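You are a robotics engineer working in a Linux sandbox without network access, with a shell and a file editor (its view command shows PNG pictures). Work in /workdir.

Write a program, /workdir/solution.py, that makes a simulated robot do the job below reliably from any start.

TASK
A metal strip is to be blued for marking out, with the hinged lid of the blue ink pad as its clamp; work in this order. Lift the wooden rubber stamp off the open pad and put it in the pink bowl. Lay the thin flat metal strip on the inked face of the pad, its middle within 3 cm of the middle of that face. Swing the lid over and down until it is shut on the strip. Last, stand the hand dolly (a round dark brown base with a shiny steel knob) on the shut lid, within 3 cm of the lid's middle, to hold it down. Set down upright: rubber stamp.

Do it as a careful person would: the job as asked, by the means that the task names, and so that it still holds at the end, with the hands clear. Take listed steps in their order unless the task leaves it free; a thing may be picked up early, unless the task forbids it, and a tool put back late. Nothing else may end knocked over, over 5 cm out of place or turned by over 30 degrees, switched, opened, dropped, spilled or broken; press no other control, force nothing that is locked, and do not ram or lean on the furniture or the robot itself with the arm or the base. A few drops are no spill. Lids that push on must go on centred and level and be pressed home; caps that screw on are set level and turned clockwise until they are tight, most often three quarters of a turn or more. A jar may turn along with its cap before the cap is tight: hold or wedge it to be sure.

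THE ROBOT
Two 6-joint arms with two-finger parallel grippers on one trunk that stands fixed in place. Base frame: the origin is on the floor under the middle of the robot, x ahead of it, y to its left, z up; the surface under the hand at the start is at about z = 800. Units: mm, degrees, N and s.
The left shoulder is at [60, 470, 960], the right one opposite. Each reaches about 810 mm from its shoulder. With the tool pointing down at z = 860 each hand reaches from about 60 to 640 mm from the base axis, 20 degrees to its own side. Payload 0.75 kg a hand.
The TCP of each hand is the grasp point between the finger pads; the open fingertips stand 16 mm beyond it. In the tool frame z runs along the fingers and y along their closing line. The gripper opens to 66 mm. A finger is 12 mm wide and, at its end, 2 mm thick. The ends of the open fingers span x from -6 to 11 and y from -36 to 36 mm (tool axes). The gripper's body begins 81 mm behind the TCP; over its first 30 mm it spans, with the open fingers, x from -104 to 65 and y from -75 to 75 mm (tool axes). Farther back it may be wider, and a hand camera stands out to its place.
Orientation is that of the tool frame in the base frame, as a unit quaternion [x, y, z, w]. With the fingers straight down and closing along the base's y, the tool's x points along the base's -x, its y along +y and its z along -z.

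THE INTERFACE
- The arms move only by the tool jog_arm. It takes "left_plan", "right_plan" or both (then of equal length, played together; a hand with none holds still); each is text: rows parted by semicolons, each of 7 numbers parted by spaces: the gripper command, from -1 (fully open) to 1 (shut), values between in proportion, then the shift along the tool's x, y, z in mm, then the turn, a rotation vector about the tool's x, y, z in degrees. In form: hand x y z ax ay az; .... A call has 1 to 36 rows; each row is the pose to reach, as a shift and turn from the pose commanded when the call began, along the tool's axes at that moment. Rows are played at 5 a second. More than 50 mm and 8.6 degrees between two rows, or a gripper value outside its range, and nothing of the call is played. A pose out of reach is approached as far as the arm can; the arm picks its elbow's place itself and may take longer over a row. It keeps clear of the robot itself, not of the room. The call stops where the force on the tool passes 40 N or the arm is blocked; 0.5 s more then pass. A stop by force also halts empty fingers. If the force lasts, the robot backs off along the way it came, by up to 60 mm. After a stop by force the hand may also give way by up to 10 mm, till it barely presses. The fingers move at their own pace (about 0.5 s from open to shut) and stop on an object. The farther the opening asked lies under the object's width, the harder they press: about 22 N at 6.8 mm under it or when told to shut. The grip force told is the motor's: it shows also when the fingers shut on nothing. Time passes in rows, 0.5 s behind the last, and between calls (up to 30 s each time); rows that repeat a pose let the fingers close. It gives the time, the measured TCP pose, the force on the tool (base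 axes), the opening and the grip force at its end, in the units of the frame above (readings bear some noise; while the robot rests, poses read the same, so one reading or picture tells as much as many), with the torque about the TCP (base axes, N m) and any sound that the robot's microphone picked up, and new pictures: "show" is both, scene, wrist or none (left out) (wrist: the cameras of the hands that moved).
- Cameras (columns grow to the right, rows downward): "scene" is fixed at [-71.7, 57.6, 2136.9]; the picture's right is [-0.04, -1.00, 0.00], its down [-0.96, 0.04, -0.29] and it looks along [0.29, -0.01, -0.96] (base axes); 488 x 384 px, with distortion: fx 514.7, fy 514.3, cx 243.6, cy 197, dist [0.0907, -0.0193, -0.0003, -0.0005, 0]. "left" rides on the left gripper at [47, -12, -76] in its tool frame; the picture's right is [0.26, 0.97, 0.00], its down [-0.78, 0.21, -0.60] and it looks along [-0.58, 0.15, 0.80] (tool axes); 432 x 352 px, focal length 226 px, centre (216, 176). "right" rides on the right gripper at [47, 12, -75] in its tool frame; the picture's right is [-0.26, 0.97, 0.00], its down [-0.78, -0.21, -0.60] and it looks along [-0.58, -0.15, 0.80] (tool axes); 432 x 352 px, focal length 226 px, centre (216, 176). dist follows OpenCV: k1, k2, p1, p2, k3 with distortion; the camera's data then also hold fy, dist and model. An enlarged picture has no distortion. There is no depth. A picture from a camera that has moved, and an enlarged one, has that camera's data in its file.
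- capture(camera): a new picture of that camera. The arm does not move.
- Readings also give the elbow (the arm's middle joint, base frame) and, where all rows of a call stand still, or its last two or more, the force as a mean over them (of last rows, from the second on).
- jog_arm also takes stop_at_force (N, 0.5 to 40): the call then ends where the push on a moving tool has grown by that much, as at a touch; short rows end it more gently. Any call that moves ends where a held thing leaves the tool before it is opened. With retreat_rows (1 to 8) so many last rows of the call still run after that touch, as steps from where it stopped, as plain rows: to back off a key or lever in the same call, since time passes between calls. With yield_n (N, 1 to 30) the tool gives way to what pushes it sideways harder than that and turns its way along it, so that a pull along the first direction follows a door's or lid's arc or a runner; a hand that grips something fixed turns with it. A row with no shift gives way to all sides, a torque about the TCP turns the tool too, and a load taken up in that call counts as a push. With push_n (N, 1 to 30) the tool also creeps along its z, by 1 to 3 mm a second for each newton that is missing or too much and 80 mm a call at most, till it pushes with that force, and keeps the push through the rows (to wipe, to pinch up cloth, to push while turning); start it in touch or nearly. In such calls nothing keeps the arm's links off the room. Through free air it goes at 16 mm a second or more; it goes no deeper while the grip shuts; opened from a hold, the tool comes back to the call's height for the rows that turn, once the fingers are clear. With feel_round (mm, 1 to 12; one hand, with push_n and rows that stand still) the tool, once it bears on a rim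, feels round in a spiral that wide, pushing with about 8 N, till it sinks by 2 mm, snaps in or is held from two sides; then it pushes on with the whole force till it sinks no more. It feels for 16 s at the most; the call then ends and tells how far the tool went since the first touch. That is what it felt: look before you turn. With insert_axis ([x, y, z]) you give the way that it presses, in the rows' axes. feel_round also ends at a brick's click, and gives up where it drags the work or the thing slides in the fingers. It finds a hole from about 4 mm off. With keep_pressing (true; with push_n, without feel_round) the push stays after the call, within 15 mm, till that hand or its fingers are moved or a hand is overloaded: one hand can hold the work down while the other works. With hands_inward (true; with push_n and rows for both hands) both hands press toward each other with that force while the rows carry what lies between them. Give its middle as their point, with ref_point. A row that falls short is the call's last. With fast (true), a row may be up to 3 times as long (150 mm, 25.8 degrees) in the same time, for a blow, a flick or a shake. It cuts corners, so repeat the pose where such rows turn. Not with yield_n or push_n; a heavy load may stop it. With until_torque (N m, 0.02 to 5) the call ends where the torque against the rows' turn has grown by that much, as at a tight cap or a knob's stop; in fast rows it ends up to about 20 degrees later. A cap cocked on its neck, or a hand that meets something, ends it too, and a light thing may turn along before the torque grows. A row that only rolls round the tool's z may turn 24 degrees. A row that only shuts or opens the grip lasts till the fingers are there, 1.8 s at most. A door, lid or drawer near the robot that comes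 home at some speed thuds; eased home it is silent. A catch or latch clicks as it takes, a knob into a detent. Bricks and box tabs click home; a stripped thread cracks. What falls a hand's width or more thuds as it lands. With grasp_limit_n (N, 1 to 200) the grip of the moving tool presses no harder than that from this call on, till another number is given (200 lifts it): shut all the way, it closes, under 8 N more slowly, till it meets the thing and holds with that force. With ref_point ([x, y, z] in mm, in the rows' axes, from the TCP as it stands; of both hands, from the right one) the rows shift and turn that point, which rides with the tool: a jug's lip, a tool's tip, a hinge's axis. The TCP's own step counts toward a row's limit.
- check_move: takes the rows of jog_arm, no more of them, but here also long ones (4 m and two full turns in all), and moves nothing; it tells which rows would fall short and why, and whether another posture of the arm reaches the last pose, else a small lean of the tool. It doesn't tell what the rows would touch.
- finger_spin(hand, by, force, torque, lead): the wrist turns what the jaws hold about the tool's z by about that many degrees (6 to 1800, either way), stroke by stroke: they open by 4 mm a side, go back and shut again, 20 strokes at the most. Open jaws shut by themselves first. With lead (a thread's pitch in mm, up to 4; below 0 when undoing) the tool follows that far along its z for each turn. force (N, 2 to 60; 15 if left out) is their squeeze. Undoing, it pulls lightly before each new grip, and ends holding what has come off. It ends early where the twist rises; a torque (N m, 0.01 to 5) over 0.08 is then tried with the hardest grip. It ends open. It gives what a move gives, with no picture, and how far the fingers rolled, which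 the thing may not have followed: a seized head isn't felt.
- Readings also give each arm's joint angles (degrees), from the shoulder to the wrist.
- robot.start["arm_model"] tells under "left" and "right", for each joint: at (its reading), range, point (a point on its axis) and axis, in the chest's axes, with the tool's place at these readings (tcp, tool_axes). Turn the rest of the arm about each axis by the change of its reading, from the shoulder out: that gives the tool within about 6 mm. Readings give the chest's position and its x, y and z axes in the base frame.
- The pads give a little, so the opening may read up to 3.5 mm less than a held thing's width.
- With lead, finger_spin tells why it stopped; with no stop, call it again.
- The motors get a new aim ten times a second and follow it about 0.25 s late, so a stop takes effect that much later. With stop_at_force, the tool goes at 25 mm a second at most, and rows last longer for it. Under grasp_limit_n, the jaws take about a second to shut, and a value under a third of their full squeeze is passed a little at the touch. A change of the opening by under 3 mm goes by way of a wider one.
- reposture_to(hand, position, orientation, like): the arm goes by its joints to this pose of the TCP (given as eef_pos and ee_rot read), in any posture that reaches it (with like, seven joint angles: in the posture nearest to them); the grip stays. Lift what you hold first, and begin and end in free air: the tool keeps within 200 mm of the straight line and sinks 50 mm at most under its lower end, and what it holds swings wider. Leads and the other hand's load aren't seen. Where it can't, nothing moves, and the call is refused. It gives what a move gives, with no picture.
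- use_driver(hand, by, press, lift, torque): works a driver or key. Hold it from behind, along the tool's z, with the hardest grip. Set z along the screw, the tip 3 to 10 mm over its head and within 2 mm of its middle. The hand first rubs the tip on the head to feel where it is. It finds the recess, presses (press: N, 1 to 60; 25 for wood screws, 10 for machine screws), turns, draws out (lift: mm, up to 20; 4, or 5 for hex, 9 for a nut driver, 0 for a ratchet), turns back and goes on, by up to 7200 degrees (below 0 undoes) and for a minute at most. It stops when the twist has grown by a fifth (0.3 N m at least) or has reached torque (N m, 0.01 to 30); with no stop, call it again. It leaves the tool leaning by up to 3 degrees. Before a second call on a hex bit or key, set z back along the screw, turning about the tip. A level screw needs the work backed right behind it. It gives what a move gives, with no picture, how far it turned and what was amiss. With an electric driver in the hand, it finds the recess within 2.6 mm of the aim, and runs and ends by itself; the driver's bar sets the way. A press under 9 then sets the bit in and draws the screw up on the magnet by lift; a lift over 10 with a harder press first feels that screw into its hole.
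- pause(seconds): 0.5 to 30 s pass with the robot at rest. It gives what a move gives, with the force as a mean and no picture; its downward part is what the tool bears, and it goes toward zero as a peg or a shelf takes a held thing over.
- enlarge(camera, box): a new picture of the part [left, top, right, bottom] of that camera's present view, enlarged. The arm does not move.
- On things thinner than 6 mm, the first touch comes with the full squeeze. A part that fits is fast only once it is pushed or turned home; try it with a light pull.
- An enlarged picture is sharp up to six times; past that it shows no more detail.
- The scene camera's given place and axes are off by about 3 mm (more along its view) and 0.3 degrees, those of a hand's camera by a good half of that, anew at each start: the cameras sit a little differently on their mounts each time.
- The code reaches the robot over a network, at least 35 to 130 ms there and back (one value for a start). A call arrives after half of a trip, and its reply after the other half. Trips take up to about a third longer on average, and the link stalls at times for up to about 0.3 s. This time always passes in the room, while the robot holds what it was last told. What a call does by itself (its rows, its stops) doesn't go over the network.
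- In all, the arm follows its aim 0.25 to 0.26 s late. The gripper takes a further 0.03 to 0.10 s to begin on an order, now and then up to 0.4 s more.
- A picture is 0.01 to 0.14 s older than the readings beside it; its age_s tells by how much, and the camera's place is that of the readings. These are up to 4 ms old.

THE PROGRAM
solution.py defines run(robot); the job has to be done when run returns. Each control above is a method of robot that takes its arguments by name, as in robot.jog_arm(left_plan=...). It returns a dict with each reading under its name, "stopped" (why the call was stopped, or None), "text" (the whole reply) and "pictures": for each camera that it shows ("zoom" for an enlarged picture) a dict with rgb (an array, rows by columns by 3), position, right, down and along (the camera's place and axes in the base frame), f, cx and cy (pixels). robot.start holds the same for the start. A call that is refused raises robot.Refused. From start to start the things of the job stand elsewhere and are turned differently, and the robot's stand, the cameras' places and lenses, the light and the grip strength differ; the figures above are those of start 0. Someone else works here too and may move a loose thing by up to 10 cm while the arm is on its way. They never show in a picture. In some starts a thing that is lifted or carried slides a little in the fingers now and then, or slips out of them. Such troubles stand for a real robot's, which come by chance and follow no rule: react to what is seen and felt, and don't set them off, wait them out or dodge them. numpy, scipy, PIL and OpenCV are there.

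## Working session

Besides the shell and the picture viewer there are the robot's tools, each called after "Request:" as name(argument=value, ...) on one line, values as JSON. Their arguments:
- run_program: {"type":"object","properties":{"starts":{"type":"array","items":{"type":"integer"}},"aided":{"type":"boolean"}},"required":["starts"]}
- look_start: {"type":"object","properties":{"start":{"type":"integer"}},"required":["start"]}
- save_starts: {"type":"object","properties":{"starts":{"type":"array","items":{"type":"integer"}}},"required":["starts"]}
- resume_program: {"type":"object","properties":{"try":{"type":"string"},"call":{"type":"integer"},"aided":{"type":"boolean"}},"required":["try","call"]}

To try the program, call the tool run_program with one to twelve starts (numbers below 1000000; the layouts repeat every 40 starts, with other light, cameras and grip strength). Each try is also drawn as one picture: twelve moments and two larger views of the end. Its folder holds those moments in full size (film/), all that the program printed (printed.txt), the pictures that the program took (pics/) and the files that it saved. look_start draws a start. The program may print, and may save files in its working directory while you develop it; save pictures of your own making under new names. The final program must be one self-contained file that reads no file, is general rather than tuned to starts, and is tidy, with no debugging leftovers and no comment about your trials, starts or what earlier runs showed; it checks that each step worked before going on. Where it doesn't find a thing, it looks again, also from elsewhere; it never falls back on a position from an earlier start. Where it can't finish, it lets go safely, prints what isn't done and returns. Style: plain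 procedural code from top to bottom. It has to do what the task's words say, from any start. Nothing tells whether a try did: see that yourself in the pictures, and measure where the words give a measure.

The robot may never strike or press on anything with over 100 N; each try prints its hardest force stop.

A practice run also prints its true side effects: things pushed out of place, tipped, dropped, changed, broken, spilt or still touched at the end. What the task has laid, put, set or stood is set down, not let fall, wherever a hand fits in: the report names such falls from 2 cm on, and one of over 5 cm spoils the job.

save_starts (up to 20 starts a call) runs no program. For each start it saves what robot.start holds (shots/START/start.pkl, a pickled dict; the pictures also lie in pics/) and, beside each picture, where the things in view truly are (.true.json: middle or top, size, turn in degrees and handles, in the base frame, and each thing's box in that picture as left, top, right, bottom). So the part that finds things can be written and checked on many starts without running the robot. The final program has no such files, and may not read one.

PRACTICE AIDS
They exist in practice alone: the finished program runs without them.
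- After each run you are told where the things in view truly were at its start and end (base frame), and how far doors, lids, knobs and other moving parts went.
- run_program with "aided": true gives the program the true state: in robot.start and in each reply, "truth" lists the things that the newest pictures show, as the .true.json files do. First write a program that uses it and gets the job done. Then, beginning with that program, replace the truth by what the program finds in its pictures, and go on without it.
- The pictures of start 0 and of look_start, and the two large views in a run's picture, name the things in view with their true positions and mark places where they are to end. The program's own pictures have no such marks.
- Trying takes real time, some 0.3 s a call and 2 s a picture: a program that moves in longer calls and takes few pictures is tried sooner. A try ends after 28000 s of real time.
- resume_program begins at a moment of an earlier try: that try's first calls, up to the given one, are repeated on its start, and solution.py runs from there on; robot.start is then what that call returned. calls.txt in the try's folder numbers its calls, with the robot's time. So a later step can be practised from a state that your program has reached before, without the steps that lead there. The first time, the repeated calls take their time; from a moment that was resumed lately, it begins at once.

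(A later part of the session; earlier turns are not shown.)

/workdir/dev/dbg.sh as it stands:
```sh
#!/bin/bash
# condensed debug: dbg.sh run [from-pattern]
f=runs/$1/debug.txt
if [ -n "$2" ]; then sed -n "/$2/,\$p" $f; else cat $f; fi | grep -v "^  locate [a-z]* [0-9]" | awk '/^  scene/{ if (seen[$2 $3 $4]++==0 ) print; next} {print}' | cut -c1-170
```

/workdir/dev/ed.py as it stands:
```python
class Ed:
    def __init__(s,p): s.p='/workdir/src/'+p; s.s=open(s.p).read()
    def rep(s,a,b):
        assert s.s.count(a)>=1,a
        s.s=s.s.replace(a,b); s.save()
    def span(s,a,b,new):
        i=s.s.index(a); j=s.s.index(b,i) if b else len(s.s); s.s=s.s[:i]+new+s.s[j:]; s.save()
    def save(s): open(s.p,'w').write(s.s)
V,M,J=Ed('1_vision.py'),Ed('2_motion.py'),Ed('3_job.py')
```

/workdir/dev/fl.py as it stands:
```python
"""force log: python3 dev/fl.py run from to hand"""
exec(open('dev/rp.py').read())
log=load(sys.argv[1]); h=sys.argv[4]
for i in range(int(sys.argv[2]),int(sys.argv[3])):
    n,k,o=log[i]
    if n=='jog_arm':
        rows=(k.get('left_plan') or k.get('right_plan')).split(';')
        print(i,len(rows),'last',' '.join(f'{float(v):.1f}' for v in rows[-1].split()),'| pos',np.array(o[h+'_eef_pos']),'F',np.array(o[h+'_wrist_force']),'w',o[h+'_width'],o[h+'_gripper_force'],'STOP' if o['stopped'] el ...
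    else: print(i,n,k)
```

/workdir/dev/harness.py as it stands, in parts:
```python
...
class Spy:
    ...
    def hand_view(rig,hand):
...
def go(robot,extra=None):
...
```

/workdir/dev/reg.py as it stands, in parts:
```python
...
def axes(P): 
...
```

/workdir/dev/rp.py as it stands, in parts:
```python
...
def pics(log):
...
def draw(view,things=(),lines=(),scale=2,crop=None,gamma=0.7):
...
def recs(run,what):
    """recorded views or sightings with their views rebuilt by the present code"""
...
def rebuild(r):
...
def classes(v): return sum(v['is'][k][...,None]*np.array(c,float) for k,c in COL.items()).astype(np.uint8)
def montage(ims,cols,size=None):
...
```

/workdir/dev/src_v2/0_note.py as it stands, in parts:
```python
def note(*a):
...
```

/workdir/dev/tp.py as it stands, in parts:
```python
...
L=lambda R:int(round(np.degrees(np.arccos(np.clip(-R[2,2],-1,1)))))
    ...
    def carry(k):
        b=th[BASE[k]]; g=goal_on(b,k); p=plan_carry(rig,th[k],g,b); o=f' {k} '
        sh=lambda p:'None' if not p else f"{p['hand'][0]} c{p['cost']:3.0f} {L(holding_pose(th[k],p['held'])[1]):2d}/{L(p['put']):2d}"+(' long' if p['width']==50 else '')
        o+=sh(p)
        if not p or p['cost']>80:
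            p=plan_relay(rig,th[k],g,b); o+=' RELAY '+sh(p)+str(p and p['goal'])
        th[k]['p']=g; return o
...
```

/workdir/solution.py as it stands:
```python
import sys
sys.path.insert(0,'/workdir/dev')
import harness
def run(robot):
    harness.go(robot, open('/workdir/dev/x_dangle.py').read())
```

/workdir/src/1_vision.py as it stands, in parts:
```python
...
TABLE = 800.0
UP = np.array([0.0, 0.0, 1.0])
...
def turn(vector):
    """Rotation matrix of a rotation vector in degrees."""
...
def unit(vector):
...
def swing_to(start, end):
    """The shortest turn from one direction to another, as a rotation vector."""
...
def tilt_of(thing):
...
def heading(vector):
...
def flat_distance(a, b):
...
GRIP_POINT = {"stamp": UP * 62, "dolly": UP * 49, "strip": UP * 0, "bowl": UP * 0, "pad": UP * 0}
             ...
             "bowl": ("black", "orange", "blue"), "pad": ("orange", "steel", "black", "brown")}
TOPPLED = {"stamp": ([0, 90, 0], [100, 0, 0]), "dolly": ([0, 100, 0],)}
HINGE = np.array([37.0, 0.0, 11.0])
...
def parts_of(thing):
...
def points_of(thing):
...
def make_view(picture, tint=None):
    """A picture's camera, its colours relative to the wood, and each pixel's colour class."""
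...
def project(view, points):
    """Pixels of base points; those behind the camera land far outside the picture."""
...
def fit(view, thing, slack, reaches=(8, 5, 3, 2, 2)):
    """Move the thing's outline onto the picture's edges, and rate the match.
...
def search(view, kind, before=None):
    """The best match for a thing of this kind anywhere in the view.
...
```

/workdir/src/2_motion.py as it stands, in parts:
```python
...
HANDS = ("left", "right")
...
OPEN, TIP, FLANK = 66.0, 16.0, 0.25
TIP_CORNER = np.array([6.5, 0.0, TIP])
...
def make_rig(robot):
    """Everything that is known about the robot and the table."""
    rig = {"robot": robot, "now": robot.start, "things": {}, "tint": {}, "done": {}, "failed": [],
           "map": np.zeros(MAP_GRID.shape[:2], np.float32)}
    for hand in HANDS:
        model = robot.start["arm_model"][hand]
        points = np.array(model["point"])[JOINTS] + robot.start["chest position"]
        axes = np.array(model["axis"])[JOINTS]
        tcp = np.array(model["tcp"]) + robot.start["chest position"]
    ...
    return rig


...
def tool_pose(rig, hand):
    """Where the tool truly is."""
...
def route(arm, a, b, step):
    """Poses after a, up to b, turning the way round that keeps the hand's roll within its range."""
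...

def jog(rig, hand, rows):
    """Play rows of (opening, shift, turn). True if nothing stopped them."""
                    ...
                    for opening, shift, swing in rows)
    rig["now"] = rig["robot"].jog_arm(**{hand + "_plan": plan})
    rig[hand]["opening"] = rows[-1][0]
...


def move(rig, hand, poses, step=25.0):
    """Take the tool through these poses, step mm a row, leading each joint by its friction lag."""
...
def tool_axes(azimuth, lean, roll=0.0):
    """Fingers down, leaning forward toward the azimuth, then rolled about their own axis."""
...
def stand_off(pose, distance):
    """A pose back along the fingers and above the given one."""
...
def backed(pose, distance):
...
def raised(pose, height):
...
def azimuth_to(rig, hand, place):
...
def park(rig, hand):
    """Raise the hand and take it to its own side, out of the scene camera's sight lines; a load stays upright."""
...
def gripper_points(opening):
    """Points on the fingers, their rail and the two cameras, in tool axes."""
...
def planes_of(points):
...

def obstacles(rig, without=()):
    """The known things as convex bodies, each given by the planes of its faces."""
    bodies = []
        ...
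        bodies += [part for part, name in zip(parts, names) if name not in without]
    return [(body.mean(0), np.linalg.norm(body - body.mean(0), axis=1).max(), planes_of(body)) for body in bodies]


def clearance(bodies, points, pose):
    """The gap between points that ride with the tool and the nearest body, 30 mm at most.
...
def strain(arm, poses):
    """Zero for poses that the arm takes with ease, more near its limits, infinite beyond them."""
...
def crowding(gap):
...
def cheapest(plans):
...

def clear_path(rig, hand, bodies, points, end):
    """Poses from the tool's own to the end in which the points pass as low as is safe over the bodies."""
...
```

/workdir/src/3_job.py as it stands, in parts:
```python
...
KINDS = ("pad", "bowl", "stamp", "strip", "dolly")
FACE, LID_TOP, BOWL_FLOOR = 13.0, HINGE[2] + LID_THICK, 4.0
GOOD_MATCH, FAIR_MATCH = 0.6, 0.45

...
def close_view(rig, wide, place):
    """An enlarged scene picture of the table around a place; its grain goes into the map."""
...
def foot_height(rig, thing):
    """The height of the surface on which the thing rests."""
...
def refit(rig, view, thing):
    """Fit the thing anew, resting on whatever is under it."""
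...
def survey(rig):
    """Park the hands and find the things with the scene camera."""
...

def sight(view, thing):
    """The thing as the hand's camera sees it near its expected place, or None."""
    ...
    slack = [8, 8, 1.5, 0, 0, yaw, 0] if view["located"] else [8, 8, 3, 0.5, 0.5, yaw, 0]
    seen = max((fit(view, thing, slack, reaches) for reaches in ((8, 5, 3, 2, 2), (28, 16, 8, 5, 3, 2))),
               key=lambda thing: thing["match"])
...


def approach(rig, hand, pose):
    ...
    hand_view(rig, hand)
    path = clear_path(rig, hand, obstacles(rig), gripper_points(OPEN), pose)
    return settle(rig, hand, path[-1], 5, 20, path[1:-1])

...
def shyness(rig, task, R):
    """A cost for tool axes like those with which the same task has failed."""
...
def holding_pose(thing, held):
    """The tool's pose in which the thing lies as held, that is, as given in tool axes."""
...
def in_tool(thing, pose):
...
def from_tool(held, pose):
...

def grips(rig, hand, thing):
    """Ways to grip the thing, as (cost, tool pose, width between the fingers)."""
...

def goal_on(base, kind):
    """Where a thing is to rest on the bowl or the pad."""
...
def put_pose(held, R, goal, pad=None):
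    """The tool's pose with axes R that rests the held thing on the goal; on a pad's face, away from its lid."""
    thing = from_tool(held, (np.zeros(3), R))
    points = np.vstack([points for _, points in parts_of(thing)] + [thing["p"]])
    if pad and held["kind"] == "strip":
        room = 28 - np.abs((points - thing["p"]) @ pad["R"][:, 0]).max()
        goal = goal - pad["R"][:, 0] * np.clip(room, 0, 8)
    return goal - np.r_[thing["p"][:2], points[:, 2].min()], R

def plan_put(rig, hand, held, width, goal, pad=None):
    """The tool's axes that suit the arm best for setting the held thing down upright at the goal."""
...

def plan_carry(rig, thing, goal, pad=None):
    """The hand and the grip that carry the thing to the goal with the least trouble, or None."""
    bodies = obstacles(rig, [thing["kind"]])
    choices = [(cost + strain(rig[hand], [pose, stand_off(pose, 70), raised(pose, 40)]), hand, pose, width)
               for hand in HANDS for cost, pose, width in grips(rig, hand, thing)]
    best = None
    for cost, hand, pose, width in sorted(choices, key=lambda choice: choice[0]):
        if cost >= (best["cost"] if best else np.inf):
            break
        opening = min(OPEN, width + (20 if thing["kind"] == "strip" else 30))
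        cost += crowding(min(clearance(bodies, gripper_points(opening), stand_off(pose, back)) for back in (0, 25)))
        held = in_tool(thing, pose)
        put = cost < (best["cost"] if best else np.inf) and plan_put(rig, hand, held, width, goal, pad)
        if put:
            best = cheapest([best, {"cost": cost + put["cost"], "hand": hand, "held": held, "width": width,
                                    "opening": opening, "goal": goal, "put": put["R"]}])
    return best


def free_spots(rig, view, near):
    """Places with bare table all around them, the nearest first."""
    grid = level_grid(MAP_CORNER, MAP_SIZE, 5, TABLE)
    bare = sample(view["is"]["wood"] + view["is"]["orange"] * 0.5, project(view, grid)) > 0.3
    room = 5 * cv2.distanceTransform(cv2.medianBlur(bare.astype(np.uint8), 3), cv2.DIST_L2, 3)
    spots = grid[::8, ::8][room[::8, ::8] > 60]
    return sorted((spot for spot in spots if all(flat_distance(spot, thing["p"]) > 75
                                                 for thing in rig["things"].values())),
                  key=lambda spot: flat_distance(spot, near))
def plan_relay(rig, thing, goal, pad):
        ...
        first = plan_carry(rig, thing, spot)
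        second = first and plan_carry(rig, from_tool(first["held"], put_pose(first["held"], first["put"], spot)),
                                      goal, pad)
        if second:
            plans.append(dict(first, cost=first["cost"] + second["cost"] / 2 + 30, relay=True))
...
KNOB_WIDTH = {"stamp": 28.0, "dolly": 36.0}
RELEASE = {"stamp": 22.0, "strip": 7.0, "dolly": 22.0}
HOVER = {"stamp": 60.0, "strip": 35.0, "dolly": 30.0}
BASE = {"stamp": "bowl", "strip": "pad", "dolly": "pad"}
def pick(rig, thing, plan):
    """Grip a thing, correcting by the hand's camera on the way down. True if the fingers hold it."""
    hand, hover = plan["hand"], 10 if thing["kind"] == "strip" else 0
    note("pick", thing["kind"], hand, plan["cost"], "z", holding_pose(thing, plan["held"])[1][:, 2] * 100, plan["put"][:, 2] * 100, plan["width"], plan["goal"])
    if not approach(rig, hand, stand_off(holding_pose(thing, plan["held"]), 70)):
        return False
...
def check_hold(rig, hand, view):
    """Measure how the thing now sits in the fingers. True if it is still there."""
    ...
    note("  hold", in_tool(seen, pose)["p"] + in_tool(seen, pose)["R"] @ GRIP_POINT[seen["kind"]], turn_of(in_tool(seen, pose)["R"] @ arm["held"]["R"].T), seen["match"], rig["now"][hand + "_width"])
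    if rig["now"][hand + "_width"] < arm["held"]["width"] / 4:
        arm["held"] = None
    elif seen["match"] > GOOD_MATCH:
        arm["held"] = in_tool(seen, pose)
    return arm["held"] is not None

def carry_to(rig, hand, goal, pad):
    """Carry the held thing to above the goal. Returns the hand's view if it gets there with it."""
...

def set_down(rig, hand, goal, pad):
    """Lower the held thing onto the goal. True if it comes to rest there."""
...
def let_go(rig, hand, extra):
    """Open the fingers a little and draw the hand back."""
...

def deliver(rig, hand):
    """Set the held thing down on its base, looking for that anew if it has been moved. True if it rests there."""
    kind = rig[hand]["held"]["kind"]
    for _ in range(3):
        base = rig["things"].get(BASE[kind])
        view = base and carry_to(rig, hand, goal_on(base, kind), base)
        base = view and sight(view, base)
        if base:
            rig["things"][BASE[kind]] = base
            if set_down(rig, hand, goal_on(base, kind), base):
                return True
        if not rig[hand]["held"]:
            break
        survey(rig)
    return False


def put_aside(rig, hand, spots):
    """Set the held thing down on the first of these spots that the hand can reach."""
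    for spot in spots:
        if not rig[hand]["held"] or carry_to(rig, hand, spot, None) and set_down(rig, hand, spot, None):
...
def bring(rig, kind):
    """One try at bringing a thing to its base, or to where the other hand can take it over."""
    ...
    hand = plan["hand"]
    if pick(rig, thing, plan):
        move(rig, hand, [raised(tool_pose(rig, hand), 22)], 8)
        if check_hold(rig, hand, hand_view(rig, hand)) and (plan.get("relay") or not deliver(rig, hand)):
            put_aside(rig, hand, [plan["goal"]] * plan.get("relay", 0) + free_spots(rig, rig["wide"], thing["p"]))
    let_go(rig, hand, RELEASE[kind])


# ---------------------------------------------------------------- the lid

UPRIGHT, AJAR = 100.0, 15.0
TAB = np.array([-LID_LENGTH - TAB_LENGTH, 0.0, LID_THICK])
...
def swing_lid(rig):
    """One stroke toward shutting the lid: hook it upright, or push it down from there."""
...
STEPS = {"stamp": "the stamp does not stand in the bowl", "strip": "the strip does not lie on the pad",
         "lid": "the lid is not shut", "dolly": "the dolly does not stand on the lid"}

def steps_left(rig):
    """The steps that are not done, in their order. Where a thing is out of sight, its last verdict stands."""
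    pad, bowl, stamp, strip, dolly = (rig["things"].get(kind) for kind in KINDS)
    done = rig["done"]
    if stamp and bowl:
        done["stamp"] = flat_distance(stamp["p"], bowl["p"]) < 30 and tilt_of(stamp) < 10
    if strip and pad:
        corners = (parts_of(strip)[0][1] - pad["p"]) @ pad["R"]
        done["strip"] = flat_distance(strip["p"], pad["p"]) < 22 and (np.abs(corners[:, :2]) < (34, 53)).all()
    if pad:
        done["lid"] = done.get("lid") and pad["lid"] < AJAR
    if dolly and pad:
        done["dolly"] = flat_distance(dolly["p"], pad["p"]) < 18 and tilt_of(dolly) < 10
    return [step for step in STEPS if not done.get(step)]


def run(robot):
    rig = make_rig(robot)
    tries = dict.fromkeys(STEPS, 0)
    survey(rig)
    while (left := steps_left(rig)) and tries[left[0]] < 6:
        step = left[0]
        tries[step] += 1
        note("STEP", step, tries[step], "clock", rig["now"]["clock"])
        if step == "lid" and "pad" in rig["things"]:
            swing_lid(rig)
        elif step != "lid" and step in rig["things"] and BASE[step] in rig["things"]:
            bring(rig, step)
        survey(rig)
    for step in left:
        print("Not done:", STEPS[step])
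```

View /workdir/dev/a.png

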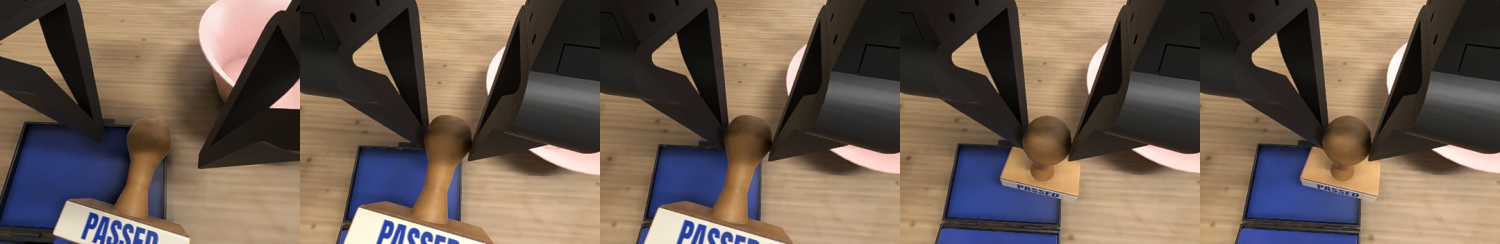

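```bash
cd /workdir && python3 - <<'E'
exec(open('dev/ed.py').read())
V.rep('''TOPPLED = {"stamp": ([0, 90, 0], [100, 0, 0]), "dolly": ([0, 100, 0],)}''','''TOPPLED = {"stamp": ([0, 90, 0], [100, 0, 0], [0, 30, 0]), "dolly": ([0, 100, 0], [0, 20, 0])}''')
M.rep('''def jog(rig, hand, rows):''','''def jog(rig, hand, rows, **options):''')
M.rep('''jog_arm(**{hand + "_plan": plan})''','''jog_arm(**{hand + "_plan": plan}, **options)''')
M.rep('''"failed": [],''','''"failed": [], "fell": set(),''')
M.span("def clear_path(",None,'''def clear_path(bodies, points, path):
    """The path, raised so that the points pass as low as is safe over the bodies."""
    heights = []
    for p, R in path:
        rise = 0.0
        while clearance(bodies, points, (p + UP * rise, R)) < 14 and rise < 150:
            rise += 4
        heights.append(p[2] + rise)
    return [(np.r_[p[:2], max(heights[max(0, i - 1):i + 2])], R) for i, (p, R) in enumerate(path)]


def detour(arm, bodies, start, end, height):
    """Poses at this height from start to end, bent so that a load goes round tall things where the arm can."""
    straight = [start] + route(arm, start, end, 15)
    share = np.linspace(0, 1, len(straight))[:, None]
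    line = np.array([np.r_[p[:2], height] for p, _ in straight])
    sideways = unit(np.cross(UP, end[0] - start[0]))
    plans = []
    for bend in range(-120, 121, 30):
        for skew in (0.6, 1.0, 1.7):
            places = line + sideways * bend * np.sin(np.pi * share ** skew)
            steps = np.linalg.norm(np.gradient(places, axis=0), axis=1)
            risk = sum(np.maximum(radius + 30 - np.hypot(*(places - middle)[:, :2].T), 0) * (middle[2] - TABLE)
                       for middle, radius, _ in bodies) / 700
            path = [(place, R) for place, (_, R) in zip(places, straight)]
            plans.append({"cost": steps @ (1 + risk) + min(strain(arm, path[1::2]), 1000), "path": path})
    return [start, *cheapest(plans)["path"][1:-1], end]
''')
J.rep('''    path = clear_path(rig, hand, obstacles(rig), gripper_points(OPEN), pose)
''','''    start = tool_pose(rig, hand)
    path = clear_path(obstacles(rig), gripper_points(OPEN), [start] + route(rig[hand], start, pose, 15))
''')
J.rep('''def sight(view, thing):''','''def other_views(rig):
    """Enlarged parts of the whole table, then views of it from each hand."""
    for x in (300, 600):
        for y in (0, 280, -280):
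            yield close_view(rig, rig["wide"], np.array([x, y, TABLE]))
    for hand, side in zip(HANDS, (1, -1)):
        for x, y, azimuth in ((520, 300, -80), (230, 180, -15)):
            move(rig, hand, [(np.array([x, y * side, TABLE + 230]), tool_axes(azimuth * side, 0))], 35)
            yield hand_view(rig, hand)
        park(rig, hand)


def look_around(rig, kind):
    """Look again, and from elsewhere, for a thing of which the survey is not sure."""
    for view in other_views(rig):
        thing, known = search(view, kind, rig["things"].get(kind)), rig["things"].get(kind, {"match": GOOD_MATCH})
        thing = refit(rig, view, thing) if thing["match"] else thing
        note("  around", kind, thing.get("p"), thing["match"])
        if thing["match"] > known["match"]:
            rig["things"][kind] = thing
            if thing["match"] > SURE_MATCH:
                break
    for hand in HANDS:
        park(rig, hand)


def sight(view, thing):''')
J.rep("GOOD_MATCH, FAIR_MATCH = 0.6, 0.45","SURE_MATCH, GOOD_MATCH, FAIR_MATCH = 0.7, 0.6, 0.45")
J.rep('''    seen = max((fit(view, thing, slack, reaches)''','''    slack = [8, 8, 8, 8, 8, 8, 0] if tilt_of(thing) > 10 else slack
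    seen = max((fit(view, thing, slack, reaches)''')
J.span("def grips(","def goal_on(",'''def levelled(R):
    """The tool's axes, turned so that the fingers close along a level line."""
    return turn(swing_to(R[:, 1], R[:, 1] * [1, 1, 0])) @ R


def hanging(held, R):
    """The held thing once it has swung round its knob to hang upright, with the tool's axes at R."""
    swing, knob = turn(swing_to(held["R"][:, 2], R.T @ UP)), held["R"] @ GRIP_POINT[held["kind"]]
    return dict(held, p=held["p"] + knob - swing @ knob, R=swing @ held["R"])


def grips(rig, hand, thing):
    """Ways to grip the thing, as (cost, tool pose, width between the fingers)."""
    for lean in range(0, 58, 4):
        if thing["kind"] == "strip":
            for quarter, along in [(90, 0), (90, -10), (90, 10), (270, 0), (270, -10), (270, 10), (0, 0), (180, 0)]:
                R = tool_axes(heading(thing["R"][:, 0]) + quarter, lean)
                point = thing["p"] + thing["R"][:, 1] * along - R @ [2.5 + min(lean / 6, 3), 0, TIP]
                point[2] = thing["p"][2] - (R @ TIP_CORNER)[2]
                yield (lean + abs(along), (point, R), 16.0) if quarter % 180 else (lean + 25, (point, R), 50.0)
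            continue
        knob, width = thing["p"] + thing["R"] @ GRIP_POINT[thing["kind"]], KNOB_WIDTH[thing["kind"]]
        for aside in (0, -20, 20, -45, 45):
            R = tool_axes(azimuth_to(rig, hand, knob) + aside, lean)
            if tilt_of(thing) < 10:
                yield lean + abs(aside) / 3, (knob - R @ [2.5, 0, 4], R), width
                continue
            across = unit(np.cross(thing["R"][:, 2], R[:, 2]))
            for y in (across, -across) if abs(across[2]) < 0.35 else ():
                R = np.c_[np.cross(y, R[:, 2]), y, R[:, 2]]
                yield lean + 100 * abs(y[2]), (knob - R @ [2.5, 0, 6], R), width


''')
J.rep('''    points = np.vstack([points for _, points in parts_of(thing)] + [thing["p"]])
    if pad and held["kind"] == "strip":
        room = 28 - np.abs((points - thing["p"]) @ pad["R"][:, 0]).max()
        goal = goal - pad["R"][:, 0] * np.clip(room, 0, 8)
''','''    points = points_of(thing)
    if pad and held["kind"] == "strip":
        room = 24 - np.abs((points - thing["p"]) @ pad["R"][:, 0]).max()
        goal = goal - pad["R"][:, 0] * np.clip(room, 0, 6)
''')
J.span("def plan_carry(","def free_spots(",'''def plan_carry(rig, thing, goal, pad=None):
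    """The hand and the grip that carry the thing to the goal with the least trouble, or None."""
    kind = thing["kind"]
    bodies = obstacles(rig, [kind, foot_height(rig, thing) > TABLE + BOWL_FLOOR and "pad"])
    if tilt_of(thing) > 10:
        bodies.append(body_of(parts_of(thing)[0][1]))
    choices = [(cost + strain(rig[hand], [pose, backed(pose, 70), raised(pose, 40)]) + shyness(rig, kind, pose[1]),
                hand, pose, width) for hand in HANDS for cost, pose, width in grips(rig, hand, thing)]
    best = None
    for cost, hand, pose, width in sorted(choices, key=lambda choice: choice[0]):
        if cost >= (best["cost"] if best else np.inf):
            break
        gaps = {opening: min(clearance(bodies, gripper_points(opening), backed(pose, back)) for back in (0, 20, 45))
                for opening in (min(OPEN, width + 26), width + 14)}
        opening = min(gaps, key=lambda opening: crowding(gaps[opening]) - opening)
        cost += crowding(gaps[opening]) + (12 if opening == width + 14 else 0)
        held = in_tool(thing, pose)
        carried = hanging(held, levelled(pose[1]))
        put = cost < (best["cost"] if best else np.inf) and plan_put(rig, hand, carried, width, goal, pad)
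        if put:
            best = cheapest([best, {"cost": cost + put["cost"], "hand": hand, "held": held, "width": width,
                                    "opening": opening, "goal": goal,
                                    "left": from_tool(carried, put_pose(carried, put["R"], goal, pad))}])
    return best


''')
J.rep('''        second = first and plan_carry(rig, from_tool(first["held"], put_pose(first["held"], first["put"], spot)),
                                      goal, pad)
''','''        second = first and plan_carry(rig, first["left"], goal, pad)
''')
M.rep('''    return [(body.mean(0), np.linalg.norm(body - body.mean(0), axis=1).max(), planes_of(body)) for body in bodies]
''','''    return [body_of(points) for points in bodies]
''')
M.rep('''def obstacles(rig, without=()):
    """The known things as convex bodies, each given by the planes of its faces."""''','''def body_of(points):
    """A convex body, as its middle, its radius and the planes of its faces."""
    return points.mean(0), np.linalg.norm(points - points.mean(0), axis=1).max(), planes_of(points)


def obstacles(rig, without=()):
    """The known things as convex bodies."""''')
J.rep('''[:, 2] * 100, plan["put"][:, 2] * 100, plan["width"], plan["goal"])''','''[:, 2] * 100, plan["width"], plan["opening"], plan["goal"])''')
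J.rep('''stand_off(holding_pose(thing, plan["held"]), 70)''','''backed(holding_pose(thing, plan["held"]), 70)''')
J.rep('''    if rig["now"][hand + "_width"] < arm["held"]["width"] / 4:
        arm["held"] = None
''','''    if rig["now"][hand + "_width"] < arm["held"]["width"] / 4:
        rig["fell"].add(arm["held"]["kind"])
        arm["held"] = None
''')
J.span("def carry_to(","def set_down(",'''def load_points(held):
    """Points on the gripper and on what it holds, in tool axes."""
    load = points_of(held)
    return np.vstack([gripper_points(held["width"]), load, (load + np.roll(load, 1, 0)) / 2])


def let_hang(rig, hand):
    """Lift a toppled thing by its knob and ease the grip until it swings upright."""
    arm, (p, R) = rig[hand], tool_pose(rig, hand)
    upright = hanging(arm["held"], levelled(R))
    pose = (np.r_[p[:2], max(p[2], TABLE + 25 + GRIP_POINT[upright["kind"]][2])], levelled(R))
    points = np.vstack([load_points(arm["held"]), load_points(upright)])
    move(rig, hand, [raised((p, R), 25), *clear_path(obstacles(rig, [upright["kind"]]), points, [pose])], 8)
    for force in (14, 8, 3, 2):
        jog(rig, hand, [(0.0, np.zeros(3), np.zeros(3))] * 12, grasp_limit_n=force)
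        view, pose = hand_view(rig, hand), tool_pose(rig, hand)
        seen = max((fit(view, from_tool(held, pose), [4, 4, 4, 12, 12, 6, 0], (20, 12, 8, 5, 3, 2))
                    for held in (arm["held"], upright)), key=lambda thing: thing["match"])
        note("  hang", force, tilt_of(seen), seen["match"], rig["now"][hand + "_width"])
        if seen["match"] > FAIR_MATCH and tilt_of(seen) < 12:
            break
    arm["held"] = in_tool(seen, pose) if seen["match"] > FAIR_MATCH else upright
    jog(rig, hand, [(0.0, np.zeros(3), np.zeros(3))] * 4, grasp_limit_n=200)


def carry_to(rig, hand, goal, pad):
    """Carry the held thing to above the goal, keeping it low. Returns the hand's view if it gets there with it."""
    held, start = rig[hand]["held"], tool_pose(rig, hand)
    put, bodies = plan_put(rig, hand, held, held["width"], goal, pad), obstacles(rig, [held["kind"]])
    if not put:
        return None
    above = raised(put_pose(held, put["R"], goal, pad), HOVER[held["kind"]])
    path = detour(rig[hand], bodies, start, above, put_pose(held, put["R"], UP * (TABLE + 22))[0][2])
    arrived = move(rig, hand, clear_path(bodies, load_points(held), path), 20)
    view = hand_view(rig, hand)
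    return view if check_hold(rig, hand, view) and arrived else None


''')
J.span("def deliver(","def put_aside(",'''def deliver(rig, hand):
    """Set the held thing down on its base, looking for that anew if it has been moved. True if it rests there."""
    arm, kind = rig[hand], rig[hand]["held"]["kind"]
    for _ in range(3):
        base = rig["things"].get(BASE[kind])
        if not base or not plan_put(rig, hand, arm["held"], arm["held"]["width"], goal_on(base, kind), base):
            break
        view = carry_to(rig, hand, goal_on(base, kind), base)
        seen = view and sight(view, base)
        if seen and set_down(rig, hand, goal_on(seen, kind), seen):
            rig["fell"].discard(kind)
            return True
        if arm["held"]:
            survey(rig)
        if not arm["held"] or not check_hold(rig, hand, hand_view(rig, hand)):
            break
    return False


''')
J.span('''    if pick(rig, thing, plan):''','''    let_go(rig, hand, RELEASE[kind])''','''    if pick(rig, thing, plan):
        if tilt_of(thing) > 10:
            let_hang(rig, hand)
        else:
            move(rig, hand, [raised(tool_pose(rig, hand), 20)], 8)
        if check_hold(rig, hand, hand_view(rig, hand)) and (plan.get("relay") or not deliver(rig, hand)):
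            put_aside(rig, hand, [plan["goal"]] * plan.get("relay", 0) + free_spots(rig, rig["wide"], thing["p"]))
    else:
        rig["failed"].append((kind, holding_pose(thing, plan["held"])[1]))
''')
J.span("def steps_left(",None,'''def steps_left(rig):
    """The steps that are not done, in their order. Where a thing is out of sight, its last verdict stands."""
    pad, bowl, stamp, strip, dolly = (rig["things"].get(kind) for kind in KINDS)
    done = rig["done"]
    if stamp and bowl:
        done["stamp"] = flat_distance(stamp["p"], bowl["p"]) < 30 and tilt_of(stamp) < 10
    if strip and pad:
        margin = 4 if done.get("strip") else 0
        corners = np.abs((points_of(strip) - pad["p"]) @ pad["R"])[:, :2]
        done["strip"] = flat_distance(strip["p"], pad["p"]) < 22 + margin and (corners - margin < (35, 54)).all()
    if pad:
        done["lid"] = done.get("lid") and pad["lid"] < AJAR
    if dolly and pad:
        done["dolly"] = flat_distance(dolly["p"], pad["p"]) < 20 and tilt_of(dolly) < 10
    return [step for step in STEPS if not done.get(step) or step in rig["fell"]]


def run(robot):
    rig = make_rig(robot)
    tries = dict.fromkeys(STEPS, 0)
    survey(rig)
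    while (left := steps_left(rig)) and tries[left[0]] < 7:
        step = left[0]
        tries[step] += 1
        note("STEP", step, tries[step], "clock", rig["now"]["clock"])
        needed = ["pad"] if step == "lid" else [BASE[step], step]
        for kind in needed:
            if rig["things"].get(kind, {"match": 0})["match"] < SURE_MATCH:
                look_around(rig, kind)
        if tries[step] > 4:
            rig["fell"].discard(step)
        if step in steps_left(rig):
            if all(kind in rig["things"] for kind in needed):
                swing_lid(rig) if step == "lid" else bring(rig, step)
            survey(rig)
    for step in left:
        print("Not done:", STEPS[step])
''')
s=open('dev/tp.py').read().replace("{L(p['put']):2d}","{p['opening']:.0f}"); open('dev/tp.py','w').write(s)
open('solution.py','w').write('''import sys
sys.path.insert(0,'/workdir/dev')
import harness
def run(robot):
    harness.go(robot)
''')
E
python3 dev/tp.py 0 2 5 6 8 18 20 26 34 38 | cut -c1-170; grep -n " s jog" runs/018_start45/calls.txt | sed -n '/116.8/p' | head -1
```

```text
 0 stamp r c 32 32/54 | strip l c  0  0/42 | lid l c  0 0 f0 xz-0.0 l c  0 0 f0 xz-0.0 | dolly l c  0  0/62 0.6s
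 2 stamp r c 39 36/54 | strip l c 51 48/42 | lid r c 68 44 f23 xz-0.6 r c 52 44 f41 xz-0.7 | dolly r c 38 28/62 1.2s
 5 stamp l c157 56/54 RELAY l c 50  0/54[400.  80. 800.] | strip l c  0  0/42 | lid l c  2 12 f4 xz-0.2 l c  5 12 f6 xz-0.1 | dolly l c 13 12/62 7.5s
 6 stamp l c128 56/54 RELAY l c 74 28/54[400.   0. 800.] | strip l c 30 28/42 | lid l c 82 40 f32 xz-0.4 l c 56 44 f43 xz-0.7 | dolly l c 28 28/62 6.2s
 8 stamp r c 15 12/54 | strip l c  0  0/42 | lid l c  0 4 f-2 xz-0.1 l c  0 4 f-1 xz+0.0 | dolly l c  0  0/62 0.4s
18 stamp r c 52 48/54 | strip l c 49 24/66 long | lid l c 56 40 f20 xz-0.5 l c 44 40 f33 xz-0.5 | dolly l c 28 28/62 1.7s
20 stamp l c 51 40/54 | strip l c  0  0/42 | lid l c  0 0 f0 xz-0.0 l c  0 0 f0 xz-0.0 | dolly l c  0  0/62 0.8s
26 stamp r c 40 40/54 | strip l c 75 48/66 long | lid r c 67 44 f23 xz-0.6 r c 52 44 f41 xz-0.7 | dolly r c 37 28/62 1.2s
34 stamp r c 36 36/54 | strip l c 70 48/42 | lid r c 19 36 f8 xz-0.6 r c 24 28 f21 xz-0.4 | dolly r c 16 16/62 0.9s
38 stamp r c 48 48/54 | strip l c 34 24/42 | lid l c 58 40 f20 xz-0.5 l c 46 40 f33 xz-0.5 | dolly l c 52 44/62 1.7s
86:86 116.8 s jog_arm
```

Request:
resume_program(try="018_start65", call=25, aided=true)

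```text
start 65: the program ran to its end; ended at 264 s after 176 calls; force stops 1, the hardest at 40 N; side effects: stamp tipped; picture: runs/022_start65/film.png
truly, at the start (base frame, mm): rubber stamp middle [337.0, 100.0, 851.0], turned -90.0 degrees; pink bowl top [516.0, -59.0, 804.0], turned 17.0 degrees; aluminium offcut middle [309.0, 302.0, 801.0], turned -90.0 degrees; ink pad middle [347.0, 100.0, 806.0], turned -90.0 degrees; ink pad lid middle [408.0, 100.0, 841.0], turned to 120.6 degrees (shut 0.0, open 170.0); hand dolly middle [312.0, -77.0, 831.0], turned -52.0 degrees; pink bowl middle [516.0, -59.0, 828.0], turned 17.0 degrees; wood chip middle [497.0, 270.0, 802.0], turned -90.0 degrees
truly, at the end (base frame, mm): rubber stamp middle [527.0, -49.0, 819.0], turned -57.0 degrees; pink bowl top [520.0, -56.0, 804.0], turned 17.0 degrees; ink pad middle [338.0, 97.0, 806.0], turned -89.0 degrees; ink pad lid middle [337.0, 97.0, 817.0], turned to 0.6 degrees (shut 0.0, open 170.0); hand dolly middle [338.0, 98.0, 850.0], turned -41.0 degrees; wood chip middle [497.0, 270.0, 802.0], turned -90.0 degrees
truly, parts that move: ink pad lid turns from 0 (shut) to 170 (open) degrees: 120.6 at the start, 0.3 to 170 on the way, 0.6 at the end
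```

```bash
cd /workdir && dev/dbg.sh $(ls runs | tail -1) | head -90
```

```text
  scene pad [348.4  96.7 800. ] 0.5 170.0 0.92
  scene bowl [516.3 -61.4 800. ] 0.0 0.0 0.77
  scene stamp [385.5  66.8 820.5] -13.4 0.0 0.94 [ 92.4 -18.8  33.4]
  scene strip [312.2 299.5 800. ] -0.1 0.0 0.99
  scene dolly [314.3 -80.5 800. ] -0.0 0.0 0.84
STEP stamp 1 clock 35.1
pick stamp right 68.1 z [ 58.1   9.1 -80.9] 28.0 54.0 [516.3 -61.4 804. ]
  sight stamp [-7.4  2.   8.3] [ 1.1 13.7 -1.5] 0.85
  sight stamp [ 2.3 -1.7 -3.6] [ 0.8 -1.4  1. ] 0.8
  miss [ 2.3 -0.5 -1.8]
  width 28.1 22.9
  hang 14 82.5 0.73 28.3
  hang 8 82.5 0.74 28.6
  hang 3 12.8 0.53 29.1
  hang 2 13.3 0.53 29.1
  hold [4.7 2.  6.7] [ 0.  -1.1 -0.2] 0.52 28.1
  hold [4.3 0.7 7.4] [0.3 0.1 0.1] 0.68 28.1
  sight bowl [ 2.3 -2.2  0.9] [ 0.  0. -0.] 0.81
  touch True [-0.3  1.1 -1.8] tilt 0.7
  scene pad [348.5  96.8 800. ] 0.8 170.0 1.0
  scene bowl [519.9 -58.7 800. ] -0.0 0.0 0.76
  scene stamp [526.8 -33.9 804. ] 145.9 0.0 0.68
STEP strip 1 clock 86.8
pick strip left 0.0 z [  -0.   -0. -100.] 16.0 42.0 [348.5  96.8 813. ]
  sight strip [-0.4 -0.3  0.1] [0.  0.  0.1] 1.0
  sight strip [ 0.   0.3 -0.3] [0.  0.  0.2] 1.0
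  miss [-0.5  1.3 -0.4]
  width 15.1 22.8
  hold [ 4.   0.6 19. ] [0.4 2.4 0.2] 0.91 15.1
  hold [ 4.5  0.2 19.3] [ 0.2 -2.   0.2] 0.9 15.1
  sight pad [ 0.7  0.3 -2. ] [-0.   0.  -0.5] 0.92
  touch True [-1.6 -1.8  2.5] tilt 0.4
  scene pad [346.7  94.8 800. ] 1.1 170.0 0.96
  scene bowl [519.9 -58.8 800. ] -0.0 0.0 0.76
  scene stamp [526.7 -33.8 804. ] 146.1 0.0 0.68
  scene strip [345.   95.2 813. ] 37.6 0.0 1.0
STEP lid 1 clock 123.3
lid hook_path left 37.5 z [-50.5 -47.7 -71.9] x [-28.8  87.9 -38. ] 125.5 ([344.0, 98.0, 806.0], -89.0, 0, 170.0)
  sight pad [-0.7  1.  -0.5] [-0.   0.   1.1] 0.83
  locate left None [0. 0. 0.] [4.3 1.9 4.9] [-0.4  0.1 -0. ]
  sight pad [-0.5 -0.6  0.2] [-0.1  0.   0.2] 0.84
!! stopped 80 stopped in row 5 (left hand): the force on the tool passed its limit at 40 N (the readings are from after the stop); the commanded pose is now the measured 
  start [11.7  2.1 13.2] ([344.0, 98.0, 806.0], -89.0, 0, 170.0)
  end [ 4.4 -0.1  9.9] ([338.0, 98.0, 806.0], -89.0, 0, 139.1)
  scene pad [340.6  94.6 800. ] 1.0 136.74 0.85
  scene strip [339.  95. 813.] 37.3 0.0 1.0
STEP lid 2 clock 151.6
lid hook_path left 0.91 z [-12.   -7.1 -99. ] x [-2.6 99.7 -6.9] 97.0 ([338.0, 98.0, 806.0], -89.0, 0, 137.6)
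  sight pad [ 0.5  1.1 -0. ] [0.  0.  0.2] 0.89
  sight pad [-0.2  1.6 -0.4] [ 0.   0.  -0.3] 0.89
  start [ 0.1  0.8 -0.6] ([338.0, 98.0, 806.0], -89.0, 0, 137.6)
  end [-0.2  0.   2.9] ([338.0, 98.0, 806.0], -89.0, 0, 103.7)
  scene pad [340.2  94.6 800. ] 1.0 101.93 0.87
  scene strip [338.5  95.  813. ] 37.6 0.0 1.0
STEP lid 3 clock 176.3
lid hook_path left 0.0 z [   0.   -0. -100.] x [ -1.8 100.   -0. ] 90.0 ([338.0, 98.0, 806.0], -89.0, 0, 102.7)
  sight pad [ 0.2  1.2 -0.2] [0. 0. 0.] 0.87
  sight pad [ 0.  -0.  -0.4] [ 0.   0.  -0.1] 0.89
  start [-0.5  0.2  1.3] ([338.0, 98.0, 806.0], -89.0, 0, 102.7)
  end [ 0.5  0.3 -1.9] ([338.0, 98.0, 806.0], -89.0, 0, 64.3)
  scene pad [340.   94.8 800. ] 1.0 50.76 0.98
  scene stamp [526.8 -33.8 804. ] 146.0 0.0 0.68
STEP lid 4 clock 204.3
lid push_path left 0.0 z [   0.   -0. -100.] x [-100.    -1.7   -0. ] 90.0 ([338.0, 98.0, 806.0], -89.0, 0, 64.1)
  sight pad [ 0.4 -0.6 -0.2] [ 0.  -0.  -0.2] 0.7
  sight pad [-0.1  0.  -0.3] [ 0.  -0.   0.1] 0.63
  start [-1.  -0.2 -0.9] ([338.0, 98.0, 806.0], -89.0, 0, 50.3)
  end [ 1.8 -0.3  0. ] ([338.0, 97.0, 806.0], -89.0, 0, 1.1)
  scene pad [342.4  94.4 800. ] 1.2 0.0 0.96
STEP dolly 1 clock 229.7
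pick dolly left 16.0 z [ 11.6 -25.  -96.1] 36.0 62.0 [342.4  94.4 819. ]
  sight dolly [ 0.1 -0.3  0.1] [ 0.  0. -0.] 0.77
  sight dolly [-0.3  1.  -0.2] [ 0.  0. -0.] 0.69
  miss [-1.7  1.2  0.7]
  width 33.0 23.1
  hold [2.9 0.1 4.1] [ 0.1  2.6 -0. ] 0.7 33.0
  hold [6.1 0.7 9.8] [ 5.1 -9.7 -2.8] 0.76 35.1
  sight pad [-1.6 -0.2 -1.2] [ 0.  -0.   0.6] 0.8
  touch True [ 1.7 -0.1 -0.8] tilt 0.8
  scene pad [338.4  94.4 800. ] 1.0 11.14 0.99
  scene stamp [526.6 -33.9 804. ] 20.5 0.0 0.59
  scene dolly [341.2  95.3 819. ] -0.0 0.0 0.9
```

```bash
cd /workdir && cat > dev/x.py <<'E'
exec(open('dev/rp.py').read())
run='022_start65'; ims=[]
R=[r for r in recs(run,'view') if r['hand']=='right']
for r in R[5:9]:
    v=rebuild(r); ims.append(draw(v,[from_tool(r['held'],r['tool'])] if r['held'] else [],scale=1)[::-1,::-1])
log=load(run); P=pics(log); tint=make_view(P[0][2])['tint']
zs=[q for q in P if q[0]>R[8]['i'] and q[1]=='zoom'][:2]
for i,c,p in zs[1:]:
    v=make_view(p,tint); c=project(v,np.array([520.,-55,820])); f=lambda im:cv2.resize(cv2.getRectSubPix(np.ascontiguousarray(im),(200,160),tuple(map(float,c))),(432,352),interpolation=cv2.INTER_CUBIC)
    ims+=[f(v['rgb'][:,:,::-1]),f(classes(v))]
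montage(ims,3)
print([r['i'] for r in R])
E
python3 dev/x.py; python3 dev/fl.py 022_start65 26 38 right | cut -c1-150
```

```text
[7, 9, 12, 16, 18, 20, 22, 24, 26]
26 capture {'camera': 'right'}
27 8 last 1.0 58.8 -12.2 73.9 1.3 3.7 -0.4 | pos [513.  -60.4 881.4] F [3.6 3.2 5. ] w 28.1 20.7 
28 1 last 1.0 1.4 -0.3 2.1 0.0 0.0 0.0 | pos [512.7 -60.3 878. ] F [2.5 2.  5.7] w 28.1 21.5 
29 1 last 1.0 1.4 -0.3 2.1 0.0 0.0 0.0 | pos [512.4 -60.4 875.1] F [-0.3 -0.4  4.4] w 28.1 21.3 
30 1 last 1.0 1.4 -0.3 2.1 0.0 -0.0 -0.0 | pos [513.2 -59.8 874. ] F [1.8 1.9 6.2] w 28.1 21.3 
31 1 last 1.0 1.4 -0.3 2.1 -0.0 -0.0 0.0 | pos [513.6 -59.3 873.9] F [4.1 2.8 6.9] w 28.1 20.9 
32 1 last 1.0 1.4 -0.3 2.0 0.0 0.0 0.0 | pos [514.1 -58.8 873.4] F [3.9 3.5 8. ] w 28.1 21.4 
33 1 last 1.0 -2.4 0.3 -3.5 0.0 0.0 0.0 | pos [514.  -58.7 873.3] F [1.2 1.7 3.6] w 28.1 21.1 
34 5 last -0.5 0.0 0.0 0.0 0.0 0.0 0.0 | pos [512.2 -60.  870.5] F [-4.3 -4.5  1.4] w 49.9 0.0 
35 5 last -0.5 -30.4 3.0 -77.1 0.2 -1.8 0.0 | pos [501.4 -73.1 932.5] F [15.8 14.6 -1.8] w 49.9 0.2 
36 15 last -1.0 303.1 -136.9 -341.4 19.1 30.5 38.9 | pos [ 246.3 -464.5 1036.1] F [9.9 0.8 4.9] w 65.8 0.0 
37 capture {'camera': 'scene'}
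```

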